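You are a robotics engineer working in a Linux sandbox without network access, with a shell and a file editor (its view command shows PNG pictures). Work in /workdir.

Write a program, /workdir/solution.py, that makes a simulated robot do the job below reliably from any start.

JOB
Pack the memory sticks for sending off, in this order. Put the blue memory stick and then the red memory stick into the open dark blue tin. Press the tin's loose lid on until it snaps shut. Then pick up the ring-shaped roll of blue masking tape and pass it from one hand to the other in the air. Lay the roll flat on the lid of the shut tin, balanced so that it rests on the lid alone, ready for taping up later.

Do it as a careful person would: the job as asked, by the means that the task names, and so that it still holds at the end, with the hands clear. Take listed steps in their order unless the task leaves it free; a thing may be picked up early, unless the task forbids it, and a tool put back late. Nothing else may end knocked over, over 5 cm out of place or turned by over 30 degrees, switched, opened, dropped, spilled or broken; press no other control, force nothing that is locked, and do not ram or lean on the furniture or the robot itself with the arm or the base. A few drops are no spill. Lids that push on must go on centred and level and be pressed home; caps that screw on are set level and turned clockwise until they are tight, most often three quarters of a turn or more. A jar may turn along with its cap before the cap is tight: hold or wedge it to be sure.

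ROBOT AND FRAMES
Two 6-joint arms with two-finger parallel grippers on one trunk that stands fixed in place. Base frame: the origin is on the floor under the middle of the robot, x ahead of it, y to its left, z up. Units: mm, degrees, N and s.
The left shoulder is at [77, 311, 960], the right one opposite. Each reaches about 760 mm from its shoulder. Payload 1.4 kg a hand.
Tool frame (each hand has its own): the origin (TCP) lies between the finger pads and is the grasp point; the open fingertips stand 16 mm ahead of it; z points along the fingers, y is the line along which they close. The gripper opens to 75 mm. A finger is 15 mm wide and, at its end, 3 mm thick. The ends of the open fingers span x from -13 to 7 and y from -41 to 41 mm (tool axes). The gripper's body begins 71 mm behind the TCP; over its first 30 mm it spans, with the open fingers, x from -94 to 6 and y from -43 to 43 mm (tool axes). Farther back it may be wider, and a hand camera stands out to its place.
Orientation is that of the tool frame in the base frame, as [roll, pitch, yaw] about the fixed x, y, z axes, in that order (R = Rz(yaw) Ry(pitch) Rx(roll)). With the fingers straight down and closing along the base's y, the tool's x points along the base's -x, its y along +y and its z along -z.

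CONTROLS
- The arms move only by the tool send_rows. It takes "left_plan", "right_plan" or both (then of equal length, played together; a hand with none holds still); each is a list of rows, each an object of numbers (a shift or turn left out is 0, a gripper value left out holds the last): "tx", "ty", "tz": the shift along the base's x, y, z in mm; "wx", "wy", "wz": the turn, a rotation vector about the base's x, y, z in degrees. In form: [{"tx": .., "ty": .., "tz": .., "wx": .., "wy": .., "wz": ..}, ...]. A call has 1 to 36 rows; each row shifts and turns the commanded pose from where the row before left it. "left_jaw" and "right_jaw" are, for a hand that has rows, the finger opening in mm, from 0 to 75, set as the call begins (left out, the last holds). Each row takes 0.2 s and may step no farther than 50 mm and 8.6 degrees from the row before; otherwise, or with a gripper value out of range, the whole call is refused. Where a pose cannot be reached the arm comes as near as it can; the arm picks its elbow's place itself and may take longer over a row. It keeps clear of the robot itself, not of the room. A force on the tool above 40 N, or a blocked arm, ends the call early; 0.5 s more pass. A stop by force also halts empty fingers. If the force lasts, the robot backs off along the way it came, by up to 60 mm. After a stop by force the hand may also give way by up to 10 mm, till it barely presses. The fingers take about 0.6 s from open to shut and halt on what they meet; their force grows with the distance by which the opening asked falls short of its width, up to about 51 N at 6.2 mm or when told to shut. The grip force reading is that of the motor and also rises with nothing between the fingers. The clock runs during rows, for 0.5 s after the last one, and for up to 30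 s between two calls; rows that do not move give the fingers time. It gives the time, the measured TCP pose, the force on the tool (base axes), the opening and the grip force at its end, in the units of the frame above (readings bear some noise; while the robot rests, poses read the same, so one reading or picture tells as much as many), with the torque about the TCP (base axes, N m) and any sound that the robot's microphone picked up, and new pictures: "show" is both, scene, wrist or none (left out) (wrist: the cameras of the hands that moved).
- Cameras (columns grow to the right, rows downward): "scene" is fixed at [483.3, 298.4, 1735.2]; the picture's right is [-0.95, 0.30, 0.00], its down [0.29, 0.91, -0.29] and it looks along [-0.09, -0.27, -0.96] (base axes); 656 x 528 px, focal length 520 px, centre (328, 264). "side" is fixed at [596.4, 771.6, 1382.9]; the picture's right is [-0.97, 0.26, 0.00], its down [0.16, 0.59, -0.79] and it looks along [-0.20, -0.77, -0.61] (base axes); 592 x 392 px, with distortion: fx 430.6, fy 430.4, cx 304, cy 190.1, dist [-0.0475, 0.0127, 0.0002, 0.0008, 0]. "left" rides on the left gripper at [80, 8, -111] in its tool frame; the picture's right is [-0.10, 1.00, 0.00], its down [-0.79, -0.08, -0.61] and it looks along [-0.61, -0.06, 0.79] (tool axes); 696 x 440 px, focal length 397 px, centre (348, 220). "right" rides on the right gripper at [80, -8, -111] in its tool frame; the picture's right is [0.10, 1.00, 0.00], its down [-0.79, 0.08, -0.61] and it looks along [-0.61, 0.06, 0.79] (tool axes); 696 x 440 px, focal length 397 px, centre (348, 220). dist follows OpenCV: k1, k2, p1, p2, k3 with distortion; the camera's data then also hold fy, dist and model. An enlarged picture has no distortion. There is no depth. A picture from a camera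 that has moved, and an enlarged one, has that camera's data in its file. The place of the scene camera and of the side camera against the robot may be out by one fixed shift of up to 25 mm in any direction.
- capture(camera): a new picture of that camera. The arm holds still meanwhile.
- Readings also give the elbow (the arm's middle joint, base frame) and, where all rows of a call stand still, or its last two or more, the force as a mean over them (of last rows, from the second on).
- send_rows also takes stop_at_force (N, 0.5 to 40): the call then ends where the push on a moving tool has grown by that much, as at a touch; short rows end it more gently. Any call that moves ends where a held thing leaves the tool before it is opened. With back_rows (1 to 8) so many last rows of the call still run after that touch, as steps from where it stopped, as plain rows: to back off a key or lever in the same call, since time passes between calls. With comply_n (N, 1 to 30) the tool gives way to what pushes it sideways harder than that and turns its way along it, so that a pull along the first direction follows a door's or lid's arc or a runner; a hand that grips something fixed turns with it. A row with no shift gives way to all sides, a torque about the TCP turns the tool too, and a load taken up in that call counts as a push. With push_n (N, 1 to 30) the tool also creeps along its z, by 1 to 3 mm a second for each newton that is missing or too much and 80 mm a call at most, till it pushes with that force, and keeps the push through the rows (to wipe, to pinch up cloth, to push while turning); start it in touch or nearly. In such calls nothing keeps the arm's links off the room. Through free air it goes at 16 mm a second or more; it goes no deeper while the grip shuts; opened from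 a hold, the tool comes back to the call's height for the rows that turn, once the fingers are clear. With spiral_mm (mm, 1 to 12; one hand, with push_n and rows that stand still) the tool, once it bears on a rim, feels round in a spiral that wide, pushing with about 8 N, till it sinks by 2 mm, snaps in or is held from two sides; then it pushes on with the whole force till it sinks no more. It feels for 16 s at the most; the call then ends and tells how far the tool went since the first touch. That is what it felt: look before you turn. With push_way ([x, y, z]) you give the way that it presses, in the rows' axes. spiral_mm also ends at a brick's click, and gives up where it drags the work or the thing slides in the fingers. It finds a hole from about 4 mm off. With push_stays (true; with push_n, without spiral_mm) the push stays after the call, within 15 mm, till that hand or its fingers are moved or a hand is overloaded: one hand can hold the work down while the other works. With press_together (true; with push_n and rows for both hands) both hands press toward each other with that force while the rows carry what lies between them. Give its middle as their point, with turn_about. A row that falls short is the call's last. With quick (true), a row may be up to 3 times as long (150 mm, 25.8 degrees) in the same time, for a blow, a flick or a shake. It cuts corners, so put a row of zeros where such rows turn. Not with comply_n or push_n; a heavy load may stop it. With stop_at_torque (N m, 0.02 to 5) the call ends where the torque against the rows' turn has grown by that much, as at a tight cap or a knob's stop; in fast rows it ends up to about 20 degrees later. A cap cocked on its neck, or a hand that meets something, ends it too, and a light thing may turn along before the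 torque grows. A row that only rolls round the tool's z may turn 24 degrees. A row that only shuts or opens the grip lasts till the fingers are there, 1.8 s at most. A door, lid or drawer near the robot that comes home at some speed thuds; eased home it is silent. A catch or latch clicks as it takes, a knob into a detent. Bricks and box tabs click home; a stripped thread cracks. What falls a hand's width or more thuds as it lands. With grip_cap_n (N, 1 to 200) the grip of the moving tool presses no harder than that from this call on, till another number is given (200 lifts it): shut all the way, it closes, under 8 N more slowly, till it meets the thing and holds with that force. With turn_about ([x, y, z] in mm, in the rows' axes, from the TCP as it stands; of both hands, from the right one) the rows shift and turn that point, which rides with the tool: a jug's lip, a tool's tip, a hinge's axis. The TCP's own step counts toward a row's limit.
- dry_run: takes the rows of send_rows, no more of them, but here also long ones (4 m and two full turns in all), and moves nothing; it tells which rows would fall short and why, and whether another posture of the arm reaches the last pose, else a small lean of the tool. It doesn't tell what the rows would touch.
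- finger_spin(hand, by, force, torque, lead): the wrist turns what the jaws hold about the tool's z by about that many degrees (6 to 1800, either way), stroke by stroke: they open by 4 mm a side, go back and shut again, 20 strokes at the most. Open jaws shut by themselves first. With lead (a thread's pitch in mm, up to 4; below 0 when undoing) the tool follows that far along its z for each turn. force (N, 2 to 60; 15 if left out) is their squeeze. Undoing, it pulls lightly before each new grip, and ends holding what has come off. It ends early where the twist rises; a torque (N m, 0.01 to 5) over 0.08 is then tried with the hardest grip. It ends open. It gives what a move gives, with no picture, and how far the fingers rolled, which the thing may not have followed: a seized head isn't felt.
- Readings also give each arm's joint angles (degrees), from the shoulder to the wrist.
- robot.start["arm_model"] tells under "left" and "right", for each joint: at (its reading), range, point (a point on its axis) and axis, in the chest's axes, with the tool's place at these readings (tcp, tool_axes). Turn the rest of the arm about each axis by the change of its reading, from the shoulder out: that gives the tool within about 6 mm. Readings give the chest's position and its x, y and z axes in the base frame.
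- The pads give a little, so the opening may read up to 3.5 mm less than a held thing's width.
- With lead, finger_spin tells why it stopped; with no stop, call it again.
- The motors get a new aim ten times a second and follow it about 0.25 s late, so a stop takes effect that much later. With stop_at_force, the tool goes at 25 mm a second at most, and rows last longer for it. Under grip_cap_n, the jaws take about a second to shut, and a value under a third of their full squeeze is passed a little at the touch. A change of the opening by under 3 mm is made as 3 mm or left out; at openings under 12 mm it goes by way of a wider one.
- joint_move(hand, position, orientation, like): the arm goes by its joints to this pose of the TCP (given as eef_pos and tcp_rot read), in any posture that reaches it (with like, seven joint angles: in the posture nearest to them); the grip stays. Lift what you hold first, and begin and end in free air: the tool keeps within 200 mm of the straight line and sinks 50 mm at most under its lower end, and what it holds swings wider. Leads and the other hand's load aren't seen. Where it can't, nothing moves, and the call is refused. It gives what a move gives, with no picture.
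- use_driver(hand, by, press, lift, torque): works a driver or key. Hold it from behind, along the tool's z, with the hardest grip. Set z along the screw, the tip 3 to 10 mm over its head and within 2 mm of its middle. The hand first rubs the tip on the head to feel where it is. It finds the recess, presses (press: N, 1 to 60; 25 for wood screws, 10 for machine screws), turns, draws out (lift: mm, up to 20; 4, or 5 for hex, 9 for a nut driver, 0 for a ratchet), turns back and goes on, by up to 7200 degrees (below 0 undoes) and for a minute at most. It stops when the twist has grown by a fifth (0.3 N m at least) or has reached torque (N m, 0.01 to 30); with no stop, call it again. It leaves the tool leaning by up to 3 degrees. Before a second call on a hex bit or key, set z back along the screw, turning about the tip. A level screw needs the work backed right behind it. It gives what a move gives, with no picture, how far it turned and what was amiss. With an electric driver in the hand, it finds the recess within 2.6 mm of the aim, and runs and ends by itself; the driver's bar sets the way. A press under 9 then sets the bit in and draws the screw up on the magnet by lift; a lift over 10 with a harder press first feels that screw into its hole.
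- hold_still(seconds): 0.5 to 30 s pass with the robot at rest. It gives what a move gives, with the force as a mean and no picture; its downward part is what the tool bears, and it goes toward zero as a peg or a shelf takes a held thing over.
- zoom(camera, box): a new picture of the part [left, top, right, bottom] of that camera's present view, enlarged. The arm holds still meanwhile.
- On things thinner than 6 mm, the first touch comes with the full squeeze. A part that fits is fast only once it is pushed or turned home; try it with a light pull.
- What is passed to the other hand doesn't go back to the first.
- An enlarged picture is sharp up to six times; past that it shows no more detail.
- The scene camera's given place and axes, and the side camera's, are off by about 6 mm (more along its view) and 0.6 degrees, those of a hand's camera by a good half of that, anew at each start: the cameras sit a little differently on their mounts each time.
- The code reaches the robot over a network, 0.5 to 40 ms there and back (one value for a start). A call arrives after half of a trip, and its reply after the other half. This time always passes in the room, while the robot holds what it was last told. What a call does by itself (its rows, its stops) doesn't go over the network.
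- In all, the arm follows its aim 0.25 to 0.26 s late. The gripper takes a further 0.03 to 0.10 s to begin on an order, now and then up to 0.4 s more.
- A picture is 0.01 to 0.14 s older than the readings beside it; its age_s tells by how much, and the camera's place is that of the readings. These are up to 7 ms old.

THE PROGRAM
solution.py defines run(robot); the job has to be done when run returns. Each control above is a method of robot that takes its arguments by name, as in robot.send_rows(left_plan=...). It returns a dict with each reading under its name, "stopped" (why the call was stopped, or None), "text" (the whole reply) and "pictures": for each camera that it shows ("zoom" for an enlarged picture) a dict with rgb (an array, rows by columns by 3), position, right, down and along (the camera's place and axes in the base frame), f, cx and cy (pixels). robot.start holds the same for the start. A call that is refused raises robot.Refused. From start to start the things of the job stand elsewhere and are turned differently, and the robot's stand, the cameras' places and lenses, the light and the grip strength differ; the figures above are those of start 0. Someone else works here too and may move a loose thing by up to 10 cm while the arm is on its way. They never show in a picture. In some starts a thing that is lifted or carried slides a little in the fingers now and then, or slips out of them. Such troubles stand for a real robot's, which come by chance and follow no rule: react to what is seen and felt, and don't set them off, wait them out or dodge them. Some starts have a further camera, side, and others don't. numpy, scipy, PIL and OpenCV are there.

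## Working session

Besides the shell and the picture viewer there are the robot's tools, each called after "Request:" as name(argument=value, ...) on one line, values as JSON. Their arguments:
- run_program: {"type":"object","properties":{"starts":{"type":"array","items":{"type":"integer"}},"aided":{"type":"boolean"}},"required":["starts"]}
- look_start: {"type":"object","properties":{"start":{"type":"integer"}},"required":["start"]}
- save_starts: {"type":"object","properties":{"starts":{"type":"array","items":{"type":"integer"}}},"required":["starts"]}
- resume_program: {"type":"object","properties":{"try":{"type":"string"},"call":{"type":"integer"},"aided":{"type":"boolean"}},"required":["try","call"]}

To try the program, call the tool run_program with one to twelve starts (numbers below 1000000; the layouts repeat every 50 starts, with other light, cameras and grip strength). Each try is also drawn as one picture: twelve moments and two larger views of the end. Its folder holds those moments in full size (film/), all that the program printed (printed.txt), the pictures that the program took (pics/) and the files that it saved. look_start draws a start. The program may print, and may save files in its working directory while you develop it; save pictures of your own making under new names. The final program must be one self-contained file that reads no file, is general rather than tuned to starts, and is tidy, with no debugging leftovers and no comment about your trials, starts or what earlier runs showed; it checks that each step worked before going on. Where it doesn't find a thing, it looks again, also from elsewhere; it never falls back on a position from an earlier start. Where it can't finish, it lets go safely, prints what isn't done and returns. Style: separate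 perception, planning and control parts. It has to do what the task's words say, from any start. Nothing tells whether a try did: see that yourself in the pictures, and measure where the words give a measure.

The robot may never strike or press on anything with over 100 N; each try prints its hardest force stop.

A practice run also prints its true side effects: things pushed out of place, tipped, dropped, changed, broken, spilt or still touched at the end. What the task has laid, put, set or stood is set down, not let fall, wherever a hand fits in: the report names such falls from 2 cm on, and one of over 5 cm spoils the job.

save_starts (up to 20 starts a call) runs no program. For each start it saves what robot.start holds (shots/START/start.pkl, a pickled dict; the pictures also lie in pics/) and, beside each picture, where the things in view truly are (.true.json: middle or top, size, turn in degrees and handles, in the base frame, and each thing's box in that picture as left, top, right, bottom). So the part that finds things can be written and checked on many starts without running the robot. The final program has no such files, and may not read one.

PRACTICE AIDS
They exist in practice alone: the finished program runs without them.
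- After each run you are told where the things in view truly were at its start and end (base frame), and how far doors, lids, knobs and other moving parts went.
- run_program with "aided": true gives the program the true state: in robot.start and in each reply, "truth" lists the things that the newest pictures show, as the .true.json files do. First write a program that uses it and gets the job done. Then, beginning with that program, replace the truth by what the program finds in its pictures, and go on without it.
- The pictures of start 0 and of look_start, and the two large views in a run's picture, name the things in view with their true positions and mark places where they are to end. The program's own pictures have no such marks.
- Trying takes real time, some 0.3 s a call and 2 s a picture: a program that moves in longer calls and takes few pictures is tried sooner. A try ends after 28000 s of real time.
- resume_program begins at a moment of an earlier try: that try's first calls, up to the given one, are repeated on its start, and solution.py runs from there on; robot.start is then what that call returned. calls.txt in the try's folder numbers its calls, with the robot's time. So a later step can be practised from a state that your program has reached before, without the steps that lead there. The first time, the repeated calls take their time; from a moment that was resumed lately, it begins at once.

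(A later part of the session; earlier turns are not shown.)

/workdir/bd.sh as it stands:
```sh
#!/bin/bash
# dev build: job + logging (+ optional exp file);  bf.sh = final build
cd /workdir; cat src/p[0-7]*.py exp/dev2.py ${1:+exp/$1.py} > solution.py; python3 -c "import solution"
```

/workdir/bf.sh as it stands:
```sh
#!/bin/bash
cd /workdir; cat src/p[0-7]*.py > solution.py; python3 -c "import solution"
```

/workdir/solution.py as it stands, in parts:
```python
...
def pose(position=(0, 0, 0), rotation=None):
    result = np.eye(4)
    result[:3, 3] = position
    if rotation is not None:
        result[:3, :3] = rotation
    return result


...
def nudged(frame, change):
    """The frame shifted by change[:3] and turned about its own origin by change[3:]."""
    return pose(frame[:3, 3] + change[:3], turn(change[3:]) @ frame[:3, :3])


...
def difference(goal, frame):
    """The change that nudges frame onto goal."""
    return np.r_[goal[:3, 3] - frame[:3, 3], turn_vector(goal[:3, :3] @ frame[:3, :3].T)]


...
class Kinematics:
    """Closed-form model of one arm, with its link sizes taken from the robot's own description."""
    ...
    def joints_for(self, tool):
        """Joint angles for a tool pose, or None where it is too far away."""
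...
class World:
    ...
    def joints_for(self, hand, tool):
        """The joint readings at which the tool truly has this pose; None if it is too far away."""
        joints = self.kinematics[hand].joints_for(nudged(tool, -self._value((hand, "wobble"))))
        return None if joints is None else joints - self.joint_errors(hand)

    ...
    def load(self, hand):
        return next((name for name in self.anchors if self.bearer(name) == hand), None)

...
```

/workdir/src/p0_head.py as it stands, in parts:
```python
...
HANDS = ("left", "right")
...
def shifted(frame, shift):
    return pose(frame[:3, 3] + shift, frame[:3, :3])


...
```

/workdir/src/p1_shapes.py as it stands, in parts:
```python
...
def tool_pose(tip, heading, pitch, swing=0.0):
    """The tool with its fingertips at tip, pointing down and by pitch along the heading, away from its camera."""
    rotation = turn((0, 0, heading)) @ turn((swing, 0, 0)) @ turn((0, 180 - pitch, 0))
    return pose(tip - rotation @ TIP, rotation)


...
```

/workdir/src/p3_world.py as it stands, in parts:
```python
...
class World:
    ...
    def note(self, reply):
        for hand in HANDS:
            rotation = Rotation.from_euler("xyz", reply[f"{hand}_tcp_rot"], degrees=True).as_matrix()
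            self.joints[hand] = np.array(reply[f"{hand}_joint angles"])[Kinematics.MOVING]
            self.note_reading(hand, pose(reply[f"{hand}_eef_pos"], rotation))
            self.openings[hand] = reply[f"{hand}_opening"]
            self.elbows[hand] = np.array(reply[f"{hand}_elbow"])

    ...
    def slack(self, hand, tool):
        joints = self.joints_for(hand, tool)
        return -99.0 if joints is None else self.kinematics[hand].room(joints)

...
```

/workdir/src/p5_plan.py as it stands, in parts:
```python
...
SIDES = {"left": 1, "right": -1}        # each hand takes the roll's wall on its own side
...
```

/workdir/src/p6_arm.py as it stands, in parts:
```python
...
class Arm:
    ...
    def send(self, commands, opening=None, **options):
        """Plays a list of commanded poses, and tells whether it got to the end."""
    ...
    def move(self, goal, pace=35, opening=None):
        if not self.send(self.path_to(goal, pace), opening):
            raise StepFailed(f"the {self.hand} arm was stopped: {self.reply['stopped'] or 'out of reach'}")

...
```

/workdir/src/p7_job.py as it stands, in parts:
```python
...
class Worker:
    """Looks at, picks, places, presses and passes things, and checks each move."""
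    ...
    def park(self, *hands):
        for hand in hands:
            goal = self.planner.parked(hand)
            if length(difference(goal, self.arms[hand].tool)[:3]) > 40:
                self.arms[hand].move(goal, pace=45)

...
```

```bash
cd /workdir && cat > t46.py <<'E'
import pickle,sys,numpy as np
from solution import *
np.set_printoptions(precision=1,suppress=True,linewidth=200)
L=pickle.load(open(f'runs/{sys.argv[1]}/log.pkl','rb')); a,b=int(sys.argv[2]),int(sys.argv[3]); h=sys.argv[4]
chest=np.array(L[0]['chest position']); K=Kinematics(L[0]['arm_model'][h],chest)
def rd(r): return pose(r[h+'_eef_pos'],Rotation.from_euler('xyz',r[h+'_tcp_rot'],degrees=True).as_matrix())
cmd=rd(L[0])
for i,r in enumerate(L[1:],1):
    if r['call']=='send_rows' and h+'_plan' in r['args']:
        for row in r['args'][h+'_plan']:
            cmd=nudged(cmd,np.array([row[k] for k in ('tx','ty','tz','wx','wy','wz')]))
        if r['stopped'] or 'out of reach' in r['text']: cmd=rd(r)
        if a<=i<=b:
            jc,jr=K.joints_for(cmd),K.joints_for(rd(r))
            print(i,len(r['args'][h+'_plan']),'read',rd(r)[:3,3],'cmd-read',difference(cmd,rd(r)),'J',jr,'dJ',np.round(jc-jr,2).tolist(),'F',r[h+'_contact_force'])
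E
python3 t46.py 032_start6519 148 192 right; grep -n "sticks\|tin" /dev/null; python3 - <<'E'
import pickle
L=pickle.load(open('/workdir/runs/032_start6519/log.pkl','rb'))
print(L[0]['arm_model']['right'])
print(L[161]['text'])
for t in L[160]['truth']: print({k:t[k] for k in t if k in('name','centre','yaw','size')})
E
```

```text
148 35 read [ 242.8 -456.8  971.1] cmd-read [-6.1 -3.  -6.8  1.   1.5  0.1] J [-38.9   1.8 104.7  72.4  92.4   0.1] dJ [-1.12, 1.12, 0.7, -0.07, 0.21, -1.17] F [2.3, -1.0, -0.6]
149 36 read [422.3  97.6 872.2] cmd-read [ -6.5  -5.3 -12.8  -1.8   0.8   0. ] J [48.5 52.3 54.2 49.5 92.5 -1.2] dJ [0.35, 0.08, 2.4, -0.62, 0.67, 0.08] F [-1.2, -1.7, 0.1]
150 8 read [369.  162.5 855.1] cmd-read [ -5.3  -2.2 -13.5  -1.5   0.4   0.2] J [57.1 56.6 50.6 47.2 92.6 -1.2] dJ [0.52, 0.84, 1.14, -0.48, 0.61, 0.09] F [-2.8, -5.0, -0.9]
152 7 read [409.7 144.3 821.8] cmd-read [ -1.9  -8.2 -15.8  -1.8   1.2  -1. ] J [ 54.2  58.   56.5  38.1 103.1  19.1] dJ [-0.26, 1.37, 0.43, 0.53, 0.42, 0.68] F [0.2, 1.3, 1.9]
153 7 read [412.6 151.8 801.4] cmd-read [ -5.9  -5.2 -15.8  -1.6   1.2  -0.3] J [ 54.5  61.3  55.   35.9 103.5  19.6] dJ [0.21, 1.26, 0.62, 0.25, 0.21, 0.47] F [-2.8, -3.8, 1.4]
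155 3 read [411.9 142.4 822.1] cmd-read [-4.3 -6.4 -3.6 -1.3  0.8 -0.8] J [ 54.   58.   56.4  38.2 103.5  19.9] dJ [0.06, -0.24, 0.85, 1.06, 0.48, 0.79] F [4.7, 7.1, 0.1]
156 7 read [410.2 147.3 795.7] cmd-read [ -6.7  -5.  -13.9  -1.6   1.3  -0.3] J [ 54.5  61.1  56.4  35.5 104.   20.3] dJ [0.25, 1.1, 0.51, 0.56, 0.11, 0.63] F [-3.5, -5.6, 1.8]
158 3 read [409.8 141.9 818.6] cmd-read [-3.9 -4.8 -0.4 -1.1  1.1 -0.4] J [ 54.1  57.7  57.7  37.3 103.3  20.1] dJ [-0.0, 0.01, -0.41, 2.04, -0.02, 0.45] F [2.8, 3.6, -2.5]
159 6 read [411.  149.9 800.1] cmd-read [ -5.7  -4.6 -14.5  -1.6   1.4  -0.1] J [ 54.7  60.8  56.2  35.4 104.3  20.5] dJ [0.15, 1.42, -0.02, 0.79, -0.1, 0.38] F [0.8, 1.4, 0.1]
161 11 read [410.8 155.8 782.8] cmd-read [ -6.8  -4.3 -14.4  -1.4   1.6   0.2] J [ 54.9  63.7  54.5  34.3 104.   20.8] dJ [0.16, 1.26, 0.27, 0.54, -0.45, 0.24] F [-3.7, -6.6, 1.3]
162 6 read [415.7 159.8 819.1] cmd-read [-3.9 -2.5  3.9 -0.3  0.4 -0.1] J [ 54.8  61.6  50.6  39.  104.   20.6] dJ [0.16, -1.02, 0.89, 0.69, 0.03, 0.28] F [-5.0, -6.9, -0.7]
163 36 read [ 242.3 -457.4  972.8] cmd-read [-5.7 -3.  -7.3  0.9  1.4 -0. ] J [-39.1   1.6 104.4  72.7  92.3  -0.2] dJ [-1.11, 1.03, 0.87, -0.32, 0.17, -1.06] F [3.5, -2.0, 2.0]
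164 36 read [420.2  94.4 875. ] cmd-read [ -4.1  -2.7 -13.   -1.6   0.8  -0. ] J [48.5 50.7 56.5 48.6 92.4 -1.3] dJ [0.32, 1.05, 0.7, -0.02, 0.62, 0.12] F [-6.1, -8.5, -1.1]
165 8 read [371.1 163.4 858. ] cmd-read [ -7.   -3.4 -13.6  -1.9   0.5   0. ] J [56.9 56.  51.2 46.3 92.3 -1.5] dJ [0.63, 0.71, 1.32, -0.13, 0.78, 0.28] F [-5.2, -8.2, -1.0]
167 10 read [399.1 139.4 821.5] cmd-read [ -3.6  -7.8 -14.9  -1.7   1.7  -0.7] J [ 56.   58.   56.2  42.3 111.   35.7] dJ [-0.25, 1.36, 0.21, 1.01, -0.24, 0.57] F [1.0, 2.4, 1.3]
168 6 read [400.  146.9 801.5] cmd-read [ -7.1  -3.9 -15.7  -1.2   1.9  -0.1] J [ 56.4  60.9  55.3  40.  111.   35.9] dJ [0.12, 1.42, 0.25, 0.57, -0.78, 0.61] F [-1.4, -2.1, 1.8]
170 3 read [396.3 136.  816.9] cmd-read [-1.8 -3.   1.9 -0.2  1.1 -0.4] J [ 56.1  57.8  57.4  42.1 111.   36. ] dJ [-0.25, -0.13, -0.51, 1.6, -0.69, 0.42] F [0.9, 1.1, -1.6]
171 6 read [398.5 145.7 798.6] cmd-read [ -6.1  -3.4 -12.7  -1.    1.5  -0.2] J [ 56.4  61.   55.6  40.  110.9  36.1] dJ [0.12, 1.09, 0.32, 0.46, -0.58, 0.58] F [-4.8, -6.9, 1.0]
173 3 read [396.8 137.9 819.8] cmd-read [-2.8 -5.  -1.  -0.5  1.3 -0.3] J [ 56.1  57.8  56.8  42.5 111.1  36.4] dJ [-0.3, -0.29, 0.38, 1.15, -0.77, 0.34] F [6.2, 10.0, -1.2]
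174 6 read [398.5 146.5 800.1] cmd-read [ -6.6  -4.4 -14.2  -1.3   1.9  -0.2] J [ 56.5  60.5  56.4  39.2 111.1  36.5] dJ [0.07, 1.47, -0.21, 1.13, -0.71, 0.58] F [-3.1, -5.8, 0.7]
176 11 read [396.6 151.  783. ] cmd-read [ -5.8  -6.  -14.7  -1.6   1.9  -0.2] J [ 56.9  63.3  54.9  38.6 111.2  37. ] dJ [-0.05, 1.55, -0.27, 1.2, -0.63, 0.4] F [-0.8, -4.8, 1.0]
177 6 read [399.6 153.5 818.3] cmd-read [-2.  -1.   5.1  0.2  0.5 -0.3] J [ 56.9  60.9  51.7  43.2 111.6  36.5] dJ [-0.03, -0.68, 0.02, 0.95, -0.39, 0.45] F [-3.5, -6.9, -1.5]
178 35 read [ 242.3 -457.2  972.3] cmd-read [-5.8 -3.3 -7.1  0.7  1.5  0.2] J [-39.3   1.6 104.6  72.6  92.   -0.1] dJ [-1.02, 1.02, 0.83, -0.31, 0.37, -1.19] F [3.2, -2.3, 0.8]
179 36 read [420.   93.  873.2] cmd-read [ -3.8  -1.8 -11.4  -1.5   0.7   0. ] J [48.4 50.5 57.2 48.2 92.4 -1.2] dJ [0.36, 1.09, 0.29, 0.2, 0.6, 0.12] F [-6.3, -7.5, -1.2]
180 8 read [369.3 162.1 856.5] cmd-read [ -5.   -2.6 -12.2  -1.8   0.4   0. ] J [57.  55.5 52.5 45.7 92.3 -1.3] dJ [0.51, 1.11, 0.28, 0.37, 0.77, 0.16] F [-4.4, -7.9, 0.3]
182 11 read [398.7 139.7 822.2] cmd-read [ -3.7  -8.2 -15.4  -1.7   1.5  -0.8] J [ 56.1  58.   55.9  42.7 111.   36. ] dJ [-0.22, 1.23, 0.62, 0.72, -0.05, 0.72] F [-0.5, 0.4, 1.2]
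183 7 read [397.1 144.8 795.5] cmd-read [ -5.7  -3.4 -11.3  -0.9   1.5  -0.1] J [ 56.5  61.5  55.4  40.5 111.   36.6] dJ [0.07, 0.92, 0.36, 0.45, -0.65, 0.5] F [-3.2, -6.2, 0.9]
185 3 read [398.2 138.2 821.3] cmd-read [-3.6 -5.9 -2.5 -0.8  1.5 -0. ] J [ 56.   57.7  56.7  42.3 111.   35.8] dJ [-0.29, -0.22, 0.54, 1.19, -0.84, 0.06] F [3.7, 7.4, -1.9]
186 6 read [397.4 145.1 798.4] cmd-read [ -5.   -3.2 -12.5  -0.9   1.4  -0.2] J [ 56.4  60.9  55.9  40.1 110.8  36.2] dJ [0.05, 1.14, 0.24, 0.32, -0.57, 0.5] F [-4.0, -5.8, 0.4]
188 3 read [397.3 137.4 817.6] cmd-read [-2.8 -4.6  1.4 -0.1  1.3 -0.1] J [ 56.1  58.4  56.2  42.8 111.   35.5] dJ [-0.33, -0.75, 0.77, 0.87, -0.97, 0.18] F [1.5, 2.1, -2.0]
189 6 read [398.5 144.  801.3] cmd-read [ -8.2  -4.6 -18.9  -1.4   2.2  -0.2] J [ 56.3  60.4  56.3  39.9 111.   35.8] dJ [0.15, 1.74, 0.31, 0.56, -0.83, 0.73] F [0.3, 0.2, 1.9]
191 11 read [399.6 150.8 783.4] cmd-read [ -6.9  -4.2 -14.6  -1.2   1.9  -0.2] J [ 56.6  63.4  54.7  38.3 111.1  36.3] dJ [0.1, 1.42, -0.01, 0.82, -0.73, 0.63] F [-0.8, -2.3, 0.7]
192 6 read [403.1 153.9 817.6] cmd-read [-2.5 -1.6  5.8  0.   0.6 -0.1] J [ 56.7  61.1  51.6  42.5 111.6  35.9] dJ [-0.03, -0.77, -0.03, 1.24, -0.47, 0.33] F [0.1, 0.7, -1.6]
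{'at': [30.36, 14.3, 0.0, 93.33, 72.27, 89.69, 30.17], 'range': [[-148.0, 173.0], [-88.0, 118.0], [0.0, 0.0], [2.0, 175.0], [-88.0, 88.0], [2.0, 178.0], [-118.0, 118.0]], 'point': [[60.0, -300.0, -40.9], [77.2, -289.9, 0.0], [77.2, -289.9, 0.0], [133.5, -256.9, 255.8], [350.7, -129.7, 238.8], [384.9, -109.7, 164.9], [350.7, -129.5, 129.5]], 'axis': [[0.0, 0.0, 1.0], [-0.5055, 0.8628, 0.0], [0.0, 0.0, 0.0], [-0.5055, 0.8628, 0.0], [-0.5055, 0.8628, 0.0], [-0.8628, -0.5055, -0.0018], [-0.0012, 0.0055, -1.0]], 'slides': [False, False, False, False, False, False, False], 'tcp': [306.6, -128.9, -1.4], 'tool_axes': [[-1.0, -0.0034, 0.0012], [-0.0034, 1.0, 0.0055], [-0.0012, 0.0055, -1.0]]}
clock: 289.3
left_eef_pos: [232.8, 456.5, 964.4]
left_tcp_rot: [178.6, -2.6, -139.0]
left_contact_force: [0.6, 0.8, -0.3]
left_moment: [0.0, 0.01, 0.02]
left_opening: 59.9
left_gripper_force: 0.0
left_joint angles: [-41.1, 3.6, 0.0, 105.0, 74.0, 91.4, -0.1]
left_elbow: [87.0, 324.0, 1223.1]
right_eef_pos: [410.8, 155.8, 782.8]
right_tcp_rot: [-177.6, 30.5, -148.7]
right_contact_force: [-3.7, -6.6, 1.3]
right_moment: [-0.01, -0.04, 0.01]
right_opening: 46.1
right_gripper_force: 0.0
right_joint angles: [54.9, 63.7, 0.0, 54.6, 34.2, 103.9, 20.8]
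right_elbow: [207.9, -90.1, 1076.9]
right joints allow a turn about the tool's z of: [100.0, -140.0]
chest position: [-0.0, -0.2, 960.0]
chest axes: [[1.0, 0.0, 0.0], [0.0, 1.0, 0.0], [0.0, 0.0, 1.0]]
{'name': 'memory stick', 'centre': [351.0, 33.0, 758.0], 'size': [18.0, 8.0, 56.0], 'yaw': -72.0}
{'name': 'tin', 'centre': [355.0, 19.0, 758.0], 'size': [94.0, 59.0, 17.0], 'yaw': -167.0}
{'name': 'memory stick', 'centre': [358.0, 3.0, 758.0], 'size': [18.0, 8.0, 56.0], 'yaw': 103.0}
{'name': 'masking tape', 'centre': [384.0, 186.0, 762.0], 'size': [112.0, 112.0, 25.0], 'yaw': -176.0}
{'name': 'tin lid', 'centre': [355.0, 19.0, 769.0], 'size': [96.0, 61.0, 3.0], 'yaw': 14.0}
{'name': 'patch lead plug', 'centre': [635.0, 110.0, 756.0], 'size': [13.0, 13.0, 70.0], 'yaw': 112.0}
{'name': 'field recorder stop key', 'centre': [650.0, 246.0, 790.0]}
{'name': 'patch lead plug', 'centre': [635.0, 0.0, 756.0], 'size': [13.0, 13.0, 70.0], 'yaw': -112.0}
{'name': 'recorder level wheel', 'centre': [670.0, 216.0, 771.0]}
{'name': 'field recorder record key', 'centre': [650.0, 278.0, 790.0]}
{'name': 'patch lead', 'centre': [674.0, 57.0, 753.0]}
{'name': 'recorder power switch', 'centre': [652.0, 322.0, 792.0]}
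{'name': 'field recorder', 'centre': [718.0, 280.0, 769.0], 'size': [120.0, 195.0, 38.0], 'yaw': -90.0}
{'name': 'memory card', 'centre': [620.0, 399.0, 772.0], 'size': [24.0, 2.0, 32.0], 'yaw': -90.0}
{'name': 'memory card', 'centre': [620.0, 433.0, 772.0], 'size': [24.0, 2.0, 32.0], 'yaw': -90.0}
{'name': 'card rack', 'centre': [620.0, 450.0, 759.0], 'size': [145.0, 40.0, 18.0], 'yaw': -90.0}
```

```bash
cd /workdir && sed -i 's/        if r\[.stopped.\] or .out of reach. in r\[.text.\]: cmd=rd(r)/        pre=difference(cmd,rd(r))\n        if r["stopped"] or "out of reach" in r["text"]: print(i,"EVENT",r["stopped"],pre,[l for l in r["text"].split("\\n") if "reach" in l]); cmd=rd(r)/' t46.py && python3 t46.py 032_start6519 120 148 right
```

```text
121 4 read [453.8 -53.1 826.2] cmd-read [ 1.8  3.9 -1.   0.5 -0.4  0.2] J [ 29.6  31.  105.5  11.6  91.7  34.5] dJ [0.21, 0.48, -0.22, -0.84, -0.22, 0.18] F [-3.1, -1.5, 0.3]
123 3 read [454.5 -53.2 827.6] cmd-read [ 0.4  2.5  5.1  0.4 -0.8 -0.1] J [ 29.6  30.7 105.8  11.2  91.9  34.6] dJ [0.32, -0.79, 0.35, -0.5, 0.28, 0.33] F [3.4, 1.7, -0.7]
125 9 read [470.  -44.5 800. ] cmd-read [ 1.2  3.1 -1.2  0.2 -0.2 -0.1] J [ 29.7  37.2 102.4   8.   92.1  34.7] dJ [0.27, 0.51, -0.46, -0.24, 0.16, 0.36] F [-3.9, -3.0, 0.9]
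126 4 read [470.8 -42.4 800. ] cmd-read [ 0.4  1.  -1.2  0.4  0.4 -0.9] J [ 30.   37.3 102.3   7.6  92.2  34. ] dJ [-0.0, 0.34, -0.29, 0.13, 0.01, 1.09] F [0.2, 0.3, 0.4]
132 EVENT None [-16.6   8.5   9.5   0.3  -2.5   4.6] ["right hand out of reach, approached as far as the arm can: row 11 (row 11: the arm would meet the robot's body; short by 6.0 mm and 1.0 degrees)"]
132 13 read [278.7  43.4 809.5] cmd-read [0. 0. 0. 0. 0. 0.] J [ 60.2  23.3 122.6   1.1 100.9  16.4] dJ [0.0, 0.0, 0.0, 0.0, 0.0, 0.0] F [0.6, -1.3, -2.0]
133 4 read [280.   43.9 831.4] cmd-read [-0.   1.8  3.5  0.3 -0.1 -0. ] J [ 60.1  20.1 121.2   5.1 100.8  16.2] dJ [0.14, -0.33, -0.4, 0.47, 0.07, 0.14] F [0.9, -0.5, -3.2]
135 13 read [370.9 136.5 823.3] cmd-read [-2.6 -2.4 -7.7  0.   0.8 -0.6] J [ 61.2  64.1  43.9  62.2 124.9  68. ] dJ [-0.08, -0.12, 1.78, -0.92, -0.59, 0.73] F [-0.1, -1.6, -1.0]
136 7 read [372.6 139.9 792.3] cmd-read [ -5.   -2.2 -11.6   0.1   1.5  -0.3] J [ 61.2  67.2  45.1  58.  125.1  68.5] dJ [-0.05, 0.19, 1.89, -1.17, -1.3, 0.55] F [2.8, 6.8, 0.9]
138 4 read [371.2 134.1 821.9] cmd-read [-0.1  0.5  6.6  1.9  0.8 -0.4] J [ 59.8  65.9  39.8  65.6 120.7  67.1] dJ [-0.47, -2.07, 2.33, -1.33, -1.62, 0.23] F [4.5, 9.2, -3.6]
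139 7 read [371.9 140.3 793.7] cmd-read [ -4.9  -3.  -12.    0.3   1.6  -0.4] J [ 60.   68.9  40.2  62.  120.6  67.7] dJ [-0.17, -0.34, 3.09, -1.91, -1.44, 0.54] F [3.7, 6.7, 0.3]
141 4 read [370.3 134.3 821.2] cmd-read [-0.9 -1.8  3.9  1.5  1.  -0.6] J [ 59.8  66.3  39.2  66.3 120.7  67.8] dJ [-0.52, -2.34, 3.42, -1.73, -1.61, 0.38] F [-1.1, -1.9, -2.4]
142 6 read [371.6 140.5 792.9] cmd-read [ -4.7  -3.1 -11.1   0.3   1.6  -0.5] J [ 60.   69.3  39.7  62.4 120.7  67.9] dJ [-0.2, -0.54, 3.28, -1.97, -1.47, 0.56] F [-3.6, -9.0, -0.2]
144 9 read [371.1 147.  780.2] cmd-read [ -6.1  -3.7 -15.5   0.1   1.8  -0.3] J [ 60.5  72.1  37.1  62.  120.8  68.2] dJ [-0.13, -0.33, 3.83, -2.47, -1.58, 0.49] F [-1.8, -5.8, 1.4]
145 4 read [371.6 149.3 779.4] cmd-read [ -6.6  -6.  -14.7  -0.5   1.9  -0.2] J [ 60.5  72.   37.5  61.2 120.6  68.3] dJ [-0.13, -0.24, 3.46, -1.62, -1.36, 0.35] F [-0.5, -0.4, 1.4]
146 6 read [377.  152.6 822.4] cmd-read [-4.6 -1.9 -1.2  0.5  1.  -0.1] J [ 60.5  73.3  25.3  71.1 121.7  68. ] dJ [-0.01, -3.08, 6.18, -2.91, -1.06, 0.37] F [5.1, 6.4, -1.3]
147 5 read [380.1 154.4 844.3] cmd-read [-3.2  0.4  2.1  0.9  0.8  0.1] J [ 60.8  64.2  39.3  61.9 123.4  67.8] dJ [-0.02, -1.41, 2.07, -0.99, -1.1, 0.16] F [-3.6, -7.9, -2.4]
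148 35 read [ 242.8 -456.8  971.1] cmd-read [-6.1 -3.  -6.8  1.   1.5  0.1] J [-38.9   1.8 104.7  72.4  92.4   0.1] dJ [-1.12, 1.12, 0.7, -0.07, 0.21, -1.17] F [2.3, -1.0, -0.6]
```

```bash
cd /workdir && python3 - <<'E'
import pickle,glob
for f in sorted(glob.glob('runs/*/log.pkl')):
    try: L=pickle.load(open(f,'rb'))
    except Exception as e: continue
    for i,r in enumerate(L):
        if r.get('call')=='send_rows' and (r.get('stopped') or 'out of reach' in r.get('text','')):
            print(f.split('/')[1],i,len(L),[k for k in r['args'] if 'plan' in k],str(r.get('stopped'))[:60],[l[60:170] for l in r['text'].split('\n') if 'out of reach' in l])
E
```

```text
008_start2 176 177 ['right_plan'] stopped in row 2 (right hand): the force on the tool passed  []
015_start1 161 321 ['right_plan'] stopped in row 2 (right hand): the arm was blocked (hand on  []
015_start1 275 321 ['right_plan'] stopped in row 1 (right hand): the force on the tool changed []
015_start7 76 196 ['right_plan'] stopped in row 6 (right hand): the held thing left the tool; []
017_start0 4 27 ['right_plan'] None ['ow 6 (row 6: the arm would meet the other arm; short by 8.0 mm and 0.0 degrees)']
017_start0 16 27 ['right_plan'] None ['ow 3 (row 3: the arm would meet the other arm; short by 3.0 mm and 0.0 degrees)']
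018_start0 5 36 ['right_plan'] None ['ow 18 (row 18: the arm would meet the other arm; short by 3.0 mm and 0.0 degrees)']
018_start0 10 36 ['right_plan'] stopped in row 28 (right hand): the force on the tool change []
018_start0 15 36 ['right_plan'] None ['ow 23 (row 23: the arm would meet the other arm; short by 3.0 mm and 0.0 degrees)']
018_start0 20 36 ['right_plan'] None ['ow 29 (row 29: the arm would meet the other arm; short by 3.0 mm and 0.0 degrees)']
018_start0 25 36 ['right_plan'] None ['ow 24 (row 24: the arm would meet the other arm; short by 3.0 mm and 0.0 degrees)']
018_start0 35 36 ['right_plan'] None ['ow 24 (row 24: the arm would meet the other arm; short by 3.0 mm and 0.0 degrees)']
027_start10 99 150 ['left_plan'] stopped in row 1 (right hand): the held thing left the tool; []
032_start6519 132 269 ['right_plan'] None ["ow 11 (row 11: the arm would meet the robot's body; short by 6.0 mm and 1.0 degrees)"]
```

```bash
cd /workdir && cat > exp/e35.py <<'E'

def main(robot):
    w=Worker(robot); arm=w.arms['right']; W=w.world
    def probe(tag):
        out=[]
        for row in (dict(tx=500),dict(tz=900),dict(ty=-700)):
            r=robot.r.dry_run(right_plan=[row]); out.append(' '.join(l for l in r['text'].split('\n') if 'short' in l)[:150])
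        print('Trouble',tag,'cmd-read',difference(arm.command,W.readings['right'])); [print('Trouble    ',o) for o in out]
    def jm(P):
        like=list(arm.reply['right_joint angles'])
        r=robot.joint_move(hand='right',position=P[:3,3].tolist(),orientation=Rotation.from_matrix(P[:3,:3]).as_euler('xyz',degrees=True).tolist(),like=like)
        W.note(r); arm.command=P; print('Trouble jm clock',r['clock'],r['stopped'])
    A=tool_pose(np.array([420,-200,860.]),10,15); B=tool_pose(np.array([380,-100,920.]),20,10)
    arm.move(B); arm.move(A); P=arm.command.copy(); print('Trouble clock',arm.reply['clock']); probe('tracked')
    jm(P); probe('jm same')
    arm.move(B); jm(P); probe('jm from B')
    arm.send([shifted(P,(3,3,3))]); jm(P); probe('jm from near')
    arm.send([shifted(P,(4,0,0))]); probe('shifted 4 in x')
E
./bd.sh e35; cp -r src src_bak8
```

```text
(no output)
```

Request:
run_program(starts=[19], aided=true)

```text
start 19: the program ran to its end; ended at 11 s after 23 calls; force stops 0; side effects: none; picture: runs/033_start19/film.png
truly, at the start (base frame, mm): memory stick middle [450.0, 98.0, 754.0], turned 0.0 degrees; tin middle [356.0, 19.0, 758.0], turned -167.0 degrees; memory stick middle [460.0, -262.0, 754.0], turned 0.0 degrees; masking tape middle [465.0, 327.0, 762.0], turned -156.0 degrees; tin lid middle [460.0, -180.0, 751.0], turned 0.0 degrees; patch lead plug middle [635.0, 110.0, 756.0], turned 112.0 degrees; field recorder stop key middle [650.0, 246.0, 790.0], slid to -0.0 (shut 0.0, open 2.0); field recorder record key middle [650.0, 278.0, 790.0], slid to -0.0 (shut 0.0, open 2.0); recorder level wheel middle [670.0, 216.0, 771.0], turned to 135.0 degrees (shut 0.0, open 270.0); patch lead plug middle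 [635.0, 0.0, 756.0], turned -112.0 degrees; memory card middle [620.0, 399.0, 772.0], turned -90.0 degrees; patch lead middle [674.0, 57.0, 753.0]; field recorder middle [718.0, 280.0, 769.0], turned -90.0 degrees; memory card middle [620.0, 433.0, 772.0], turned -90.0 degrees; card rack middle [620.0, 450.0, 759.0], turned -90.0 degrees; memory card middle [620.0, 467.0, 772.0], turned -90.0 degrees
truly, at the end (base frame, mm): memory stick middle [450.0, 98.0, 754.0], turned 0.0 degrees; tin middle [356.0, 19.0, 758.0], turned -167.0 degrees; memory stick middle [460.0, -262.0, 754.0], turned 0.0 degrees; masking tape middle [465.0, 327.0, 762.0], turned -156.0 degrees; tin lid middle [460.0, -180.0, 751.0], turned 0.0 degrees; patch lead plug middle [635.0, 0.0, 756.0], turned -112.0 degrees; patch lead plug middle [635.0, 110.0, 756.0], turned 112.0 degrees; field recorder stop key middle [650.0, 246.0, 790.0], slid to -0.0 (shut 0.0, open 2.0); microfibre cloth middle [736.0, -284.0, 753.0], its own corners [[566.0, -450.0, 753.0], [890.0, -452.0, 753.0], [898.0, -129.0, 754.0], [575.0, -127.0, 753.0]], 100% lying open; field recorder record key middle [650.0, 278.0, 790.0], slid to -0.0 (shut 0.0, open 2.0); recorder level wheel middle [670.0, 216.0, 771.0], turned to 135.0 degrees (shut 0.0, open 270.0); patch lead middle [674.0, 57.0, 753.0]; memory card middle [620.0, 399.0, 772.0], turned -90.0 degrees; field recorder middle [718.0, 280.0, 769.0], turned -90.0 degrees; memory card middle [620.0, 433.0, 772.0], turned -90.0 degrees; card rack middle [620.0, 450.0, 759.0], turned -90.0 degrees
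truly, parts that move: field recorder stop key slides from 0 (shut) to 2 (open) mm: -0 at the start, -0 to -0 on the way, -0 at the end; field recorder record key slides from 0 (shut) to 2 (open) mm: -0 at the start, -0 to -0 on the way, -0 at the end; recorder level wheel turns from 0 (shut) to 270 (open) degrees: 135 at the start, 135 to 135 on the way, 135 at the end; top pedestal drawer slides from 0 (shut) to 455 (open) mm: 0 at the start, 0 to 0 on the way, 0 at the end
 short by 333.0 mm and 0.0 degrees; no clear posTrouble     right hand would fall short: row 1 (row 1: joint 4 at its end (1 is at the shoulder); short by 701.0 mm and 0.0 degrees; no clear posture Trouble     right hand would fall short: row 1 (row 1: the arm can't take that pose from this posture; short by 221.0 mm and 0.0 degrees; no clear posTrouble jm clock 5.3 None
Trouble jm same cmd-read [ 1.2 -0.5  3.4  0.4 -0.7 -0. ]
Trouble     right hand would fall short: row 1 (row 1: the arm can't take that pose from this posture; short by 334.0 mm and 0.0 degrees; no clear posTrouble     right hand would fall short: row 1 (row 1: joint 4 at its end (1 is at the shoulder); short by 701.0 mm and 0.0 degrees; no clear posture Trouble     right hand would fall short: row 1 (row 1: joint 4 at its end (1 is at the shoulder); short by 221.0 mm and 0.0 degrees; no clear posture Trouble jm clock 8.4 None
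Trouble jm from B cmd-read [-1.7 -0.5  2.3  0.4 -0.3  0. ]
Trouble     right hand would fall short: row 1 (row 1: the arm can't take that pose from this posture; short by 333.0 mm and 0.0 degrees; no clear posTrouble     right hand would fall short: row 1 (row 1: joint 4 at its end (1 is at the shoulder); short by 701.0 mm and 0.0 degrees; no clear posture Trouble     right hand would fall short: row 1 (row 1: joint 4 at its end (1 is at the shoulder); short by 221.0 mm and 0.0 degrees; no clear posture Trouble jm clock 9.9 None
Trouble jm from near cmd-read [-0.9  0.2  2.8  0.2 -0.5  0.3]
Trouble     right hand would fall short: row 1 (row 1: the arm can't take that pose from this posture; short by 333.0 mm and 0.0 degrees; no clear posTrouble     right hand would fall short: row 1 (row 1: joint 4 at its end (1 is at the shoulder); short by 701.0 mm and 0.0 degrees; no clear posture Trouble     right hand would fall short: row 1 (row 1: joint 4 at its end (1 is at the shoulder); short by 221.0 mm and 0.0 degrees; no clear posture Trouble shifted 4 in x cmd-read [ 2.8  0.2  2.7  0.3 -0.5  0.2]
Trouble     right hand would fall short: row 1 (row 1: the arm can't take that pose from this posture; short by 337.0 mm and 0.0 degrees; no clear posTrouble     right hand would fall short: row 1 (row 1: joint 4 at its end (1 is at the shoulder); short by 705.0 mm and 0.0 degrees; no clear posture Trouble     right hand would fall short: row 1 (row 1: joint 4 at its end (1 is at the shoulder); short by 225.0 mm and 0.0 degrees; no clear posture END calls 8 clock 10.6 real 26
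```

```bash
cd /workdir && cat > exp/e36.py <<'E'

import re
def main(robot):
    w=Worker(robot); W=w.world; out=[]
    for hand in HANDS:
        arm=w.arms[hand]; s=-SIDES[hand]; K=W.kinematics[hand]
        arm.move(tool_pose(np.array([420,-200*s,860.]),10*s,15))
        for y,z,pitch,dh in itertools.product((-250,-150,-80,0,80,160,240),(770,830),(0,18,35),(-50,0,50)):
            if hand=='left' and (z!=830 or dh): continue
            p=np.array([400,y*s,z]); hd=np.degrees(np.arctan2(p[1]-K.base[1],p[0]-K.base[0]))
            P=tool_pose(p,hd+dh,pitch)
            if K.slack(P)<0: continue
            d=difference(P,arm.command)
            r=robot.r.dry_run(**{hand+'_plan':[dict(zip(("tx","ty","tz","wx","wy","wz"),d.tolist())),dict(tx=-350)]})
            out.append((hand,P,r['text']))
        w.park(hand)
    pickle.dump(out,open('dry.pkl','wb'))
E
./bd.sh e36
```

```text
(no output)
```

Request:
run_program(starts=[19], aided=true)

```text
start 19: the program ran to its end; ended at 14 s after 110 calls; force stops 0; side effects: none; picture: runs/034_start19/film.png
truly, at the start (base frame, mm): memory stick middle [450.0, 98.0, 754.0], turned 0.0 degrees; tin middle [356.0, 19.0, 758.0], turned -167.0 degrees; memory stick middle [460.0, -262.0, 754.0], turned 0.0 degrees; masking tape middle [465.0, 327.0, 762.0], turned -156.0 degrees; tin lid middle [460.0, -180.0, 751.0], turned 0.0 degrees; patch lead plug middle [635.0, 110.0, 756.0], turned 112.0 degrees; field recorder stop key middle [650.0, 246.0, 790.0], slid to -0.0 (shut 0.0, open 2.0); field recorder record key middle [650.0, 278.0, 790.0], slid to -0.0 (shut 0.0, open 2.0); recorder level wheel middle [670.0, 216.0, 771.0], turned to 135.0 degrees (shut 0.0, open 270.0); patch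 lead plug middle [635.0, 0.0, 756.0], turned -112.0 degrees; memory card middle [620.0, 399.0, 772.0], turned -90.0 degrees; patch lead middle [674.0, 57.0, 753.0]; field recorder middle [718.0, 280.0, 769.0], turned -90.0 degrees; memory card middle [620.0, 433.0, 772.0], turned -90.0 degrees; card rack middle [620.0, 450.0, 759.0], turned -90.0 degrees; memory card middle [620.0, 467.0, 772.0], turned -90.0 degrees
truly, at the end (base frame, mm): memory stick middle [450.0, 98.0, 754.0], turned 0.0 degrees; tin middle [356.0, 19.0, 758.0], turned -167.0 degrees; memory stick middle [460.0, -262.0, 754.0], turned 0.0 degrees; masking tape middle [465.0, 327.0, 762.0], turned -156.0 degrees; tin lid middle [460.0, -180.0, 751.0], turned 0.0 degrees; memory card middle [620.0, 467.0, 772.0], turned -90.0 degrees; memory card middle [620.0, 433.0, 772.0], turned -90.0 degrees; memory card middle [620.0, 501.0, 772.0], turned -90.0 degrees; memory card middle [620.0, 399.0, 772.0], turned -90.0 degrees; card rack middle [620.0, 450.0, 759.0], turned -90.0 degrees; solid state drive middle [594.0, 680.0, 808.0], turned -90.0 degrees
truly, parts that move: field recorder stop key slides from 0 (shut) to 2 (open) mm: -0 at the start, -0 to -0 on the way, -0 at the end; field recorder record key slides from 0 (shut) to 2 (open) mm: -0 at the start, -0 to -0 on the way, -0 at the end; recorder level wheel turns from 0 (shut) to 270 (open) degrees: 135 at the start, 135 to 135 on the way, 135 at the end; top pedestal drawer slides from 0 (shut) to 455 (open) mm: 0 at the start, 0 to 0 on the way, 0 at the end
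END calls 4 clock 13.6 real 69
```

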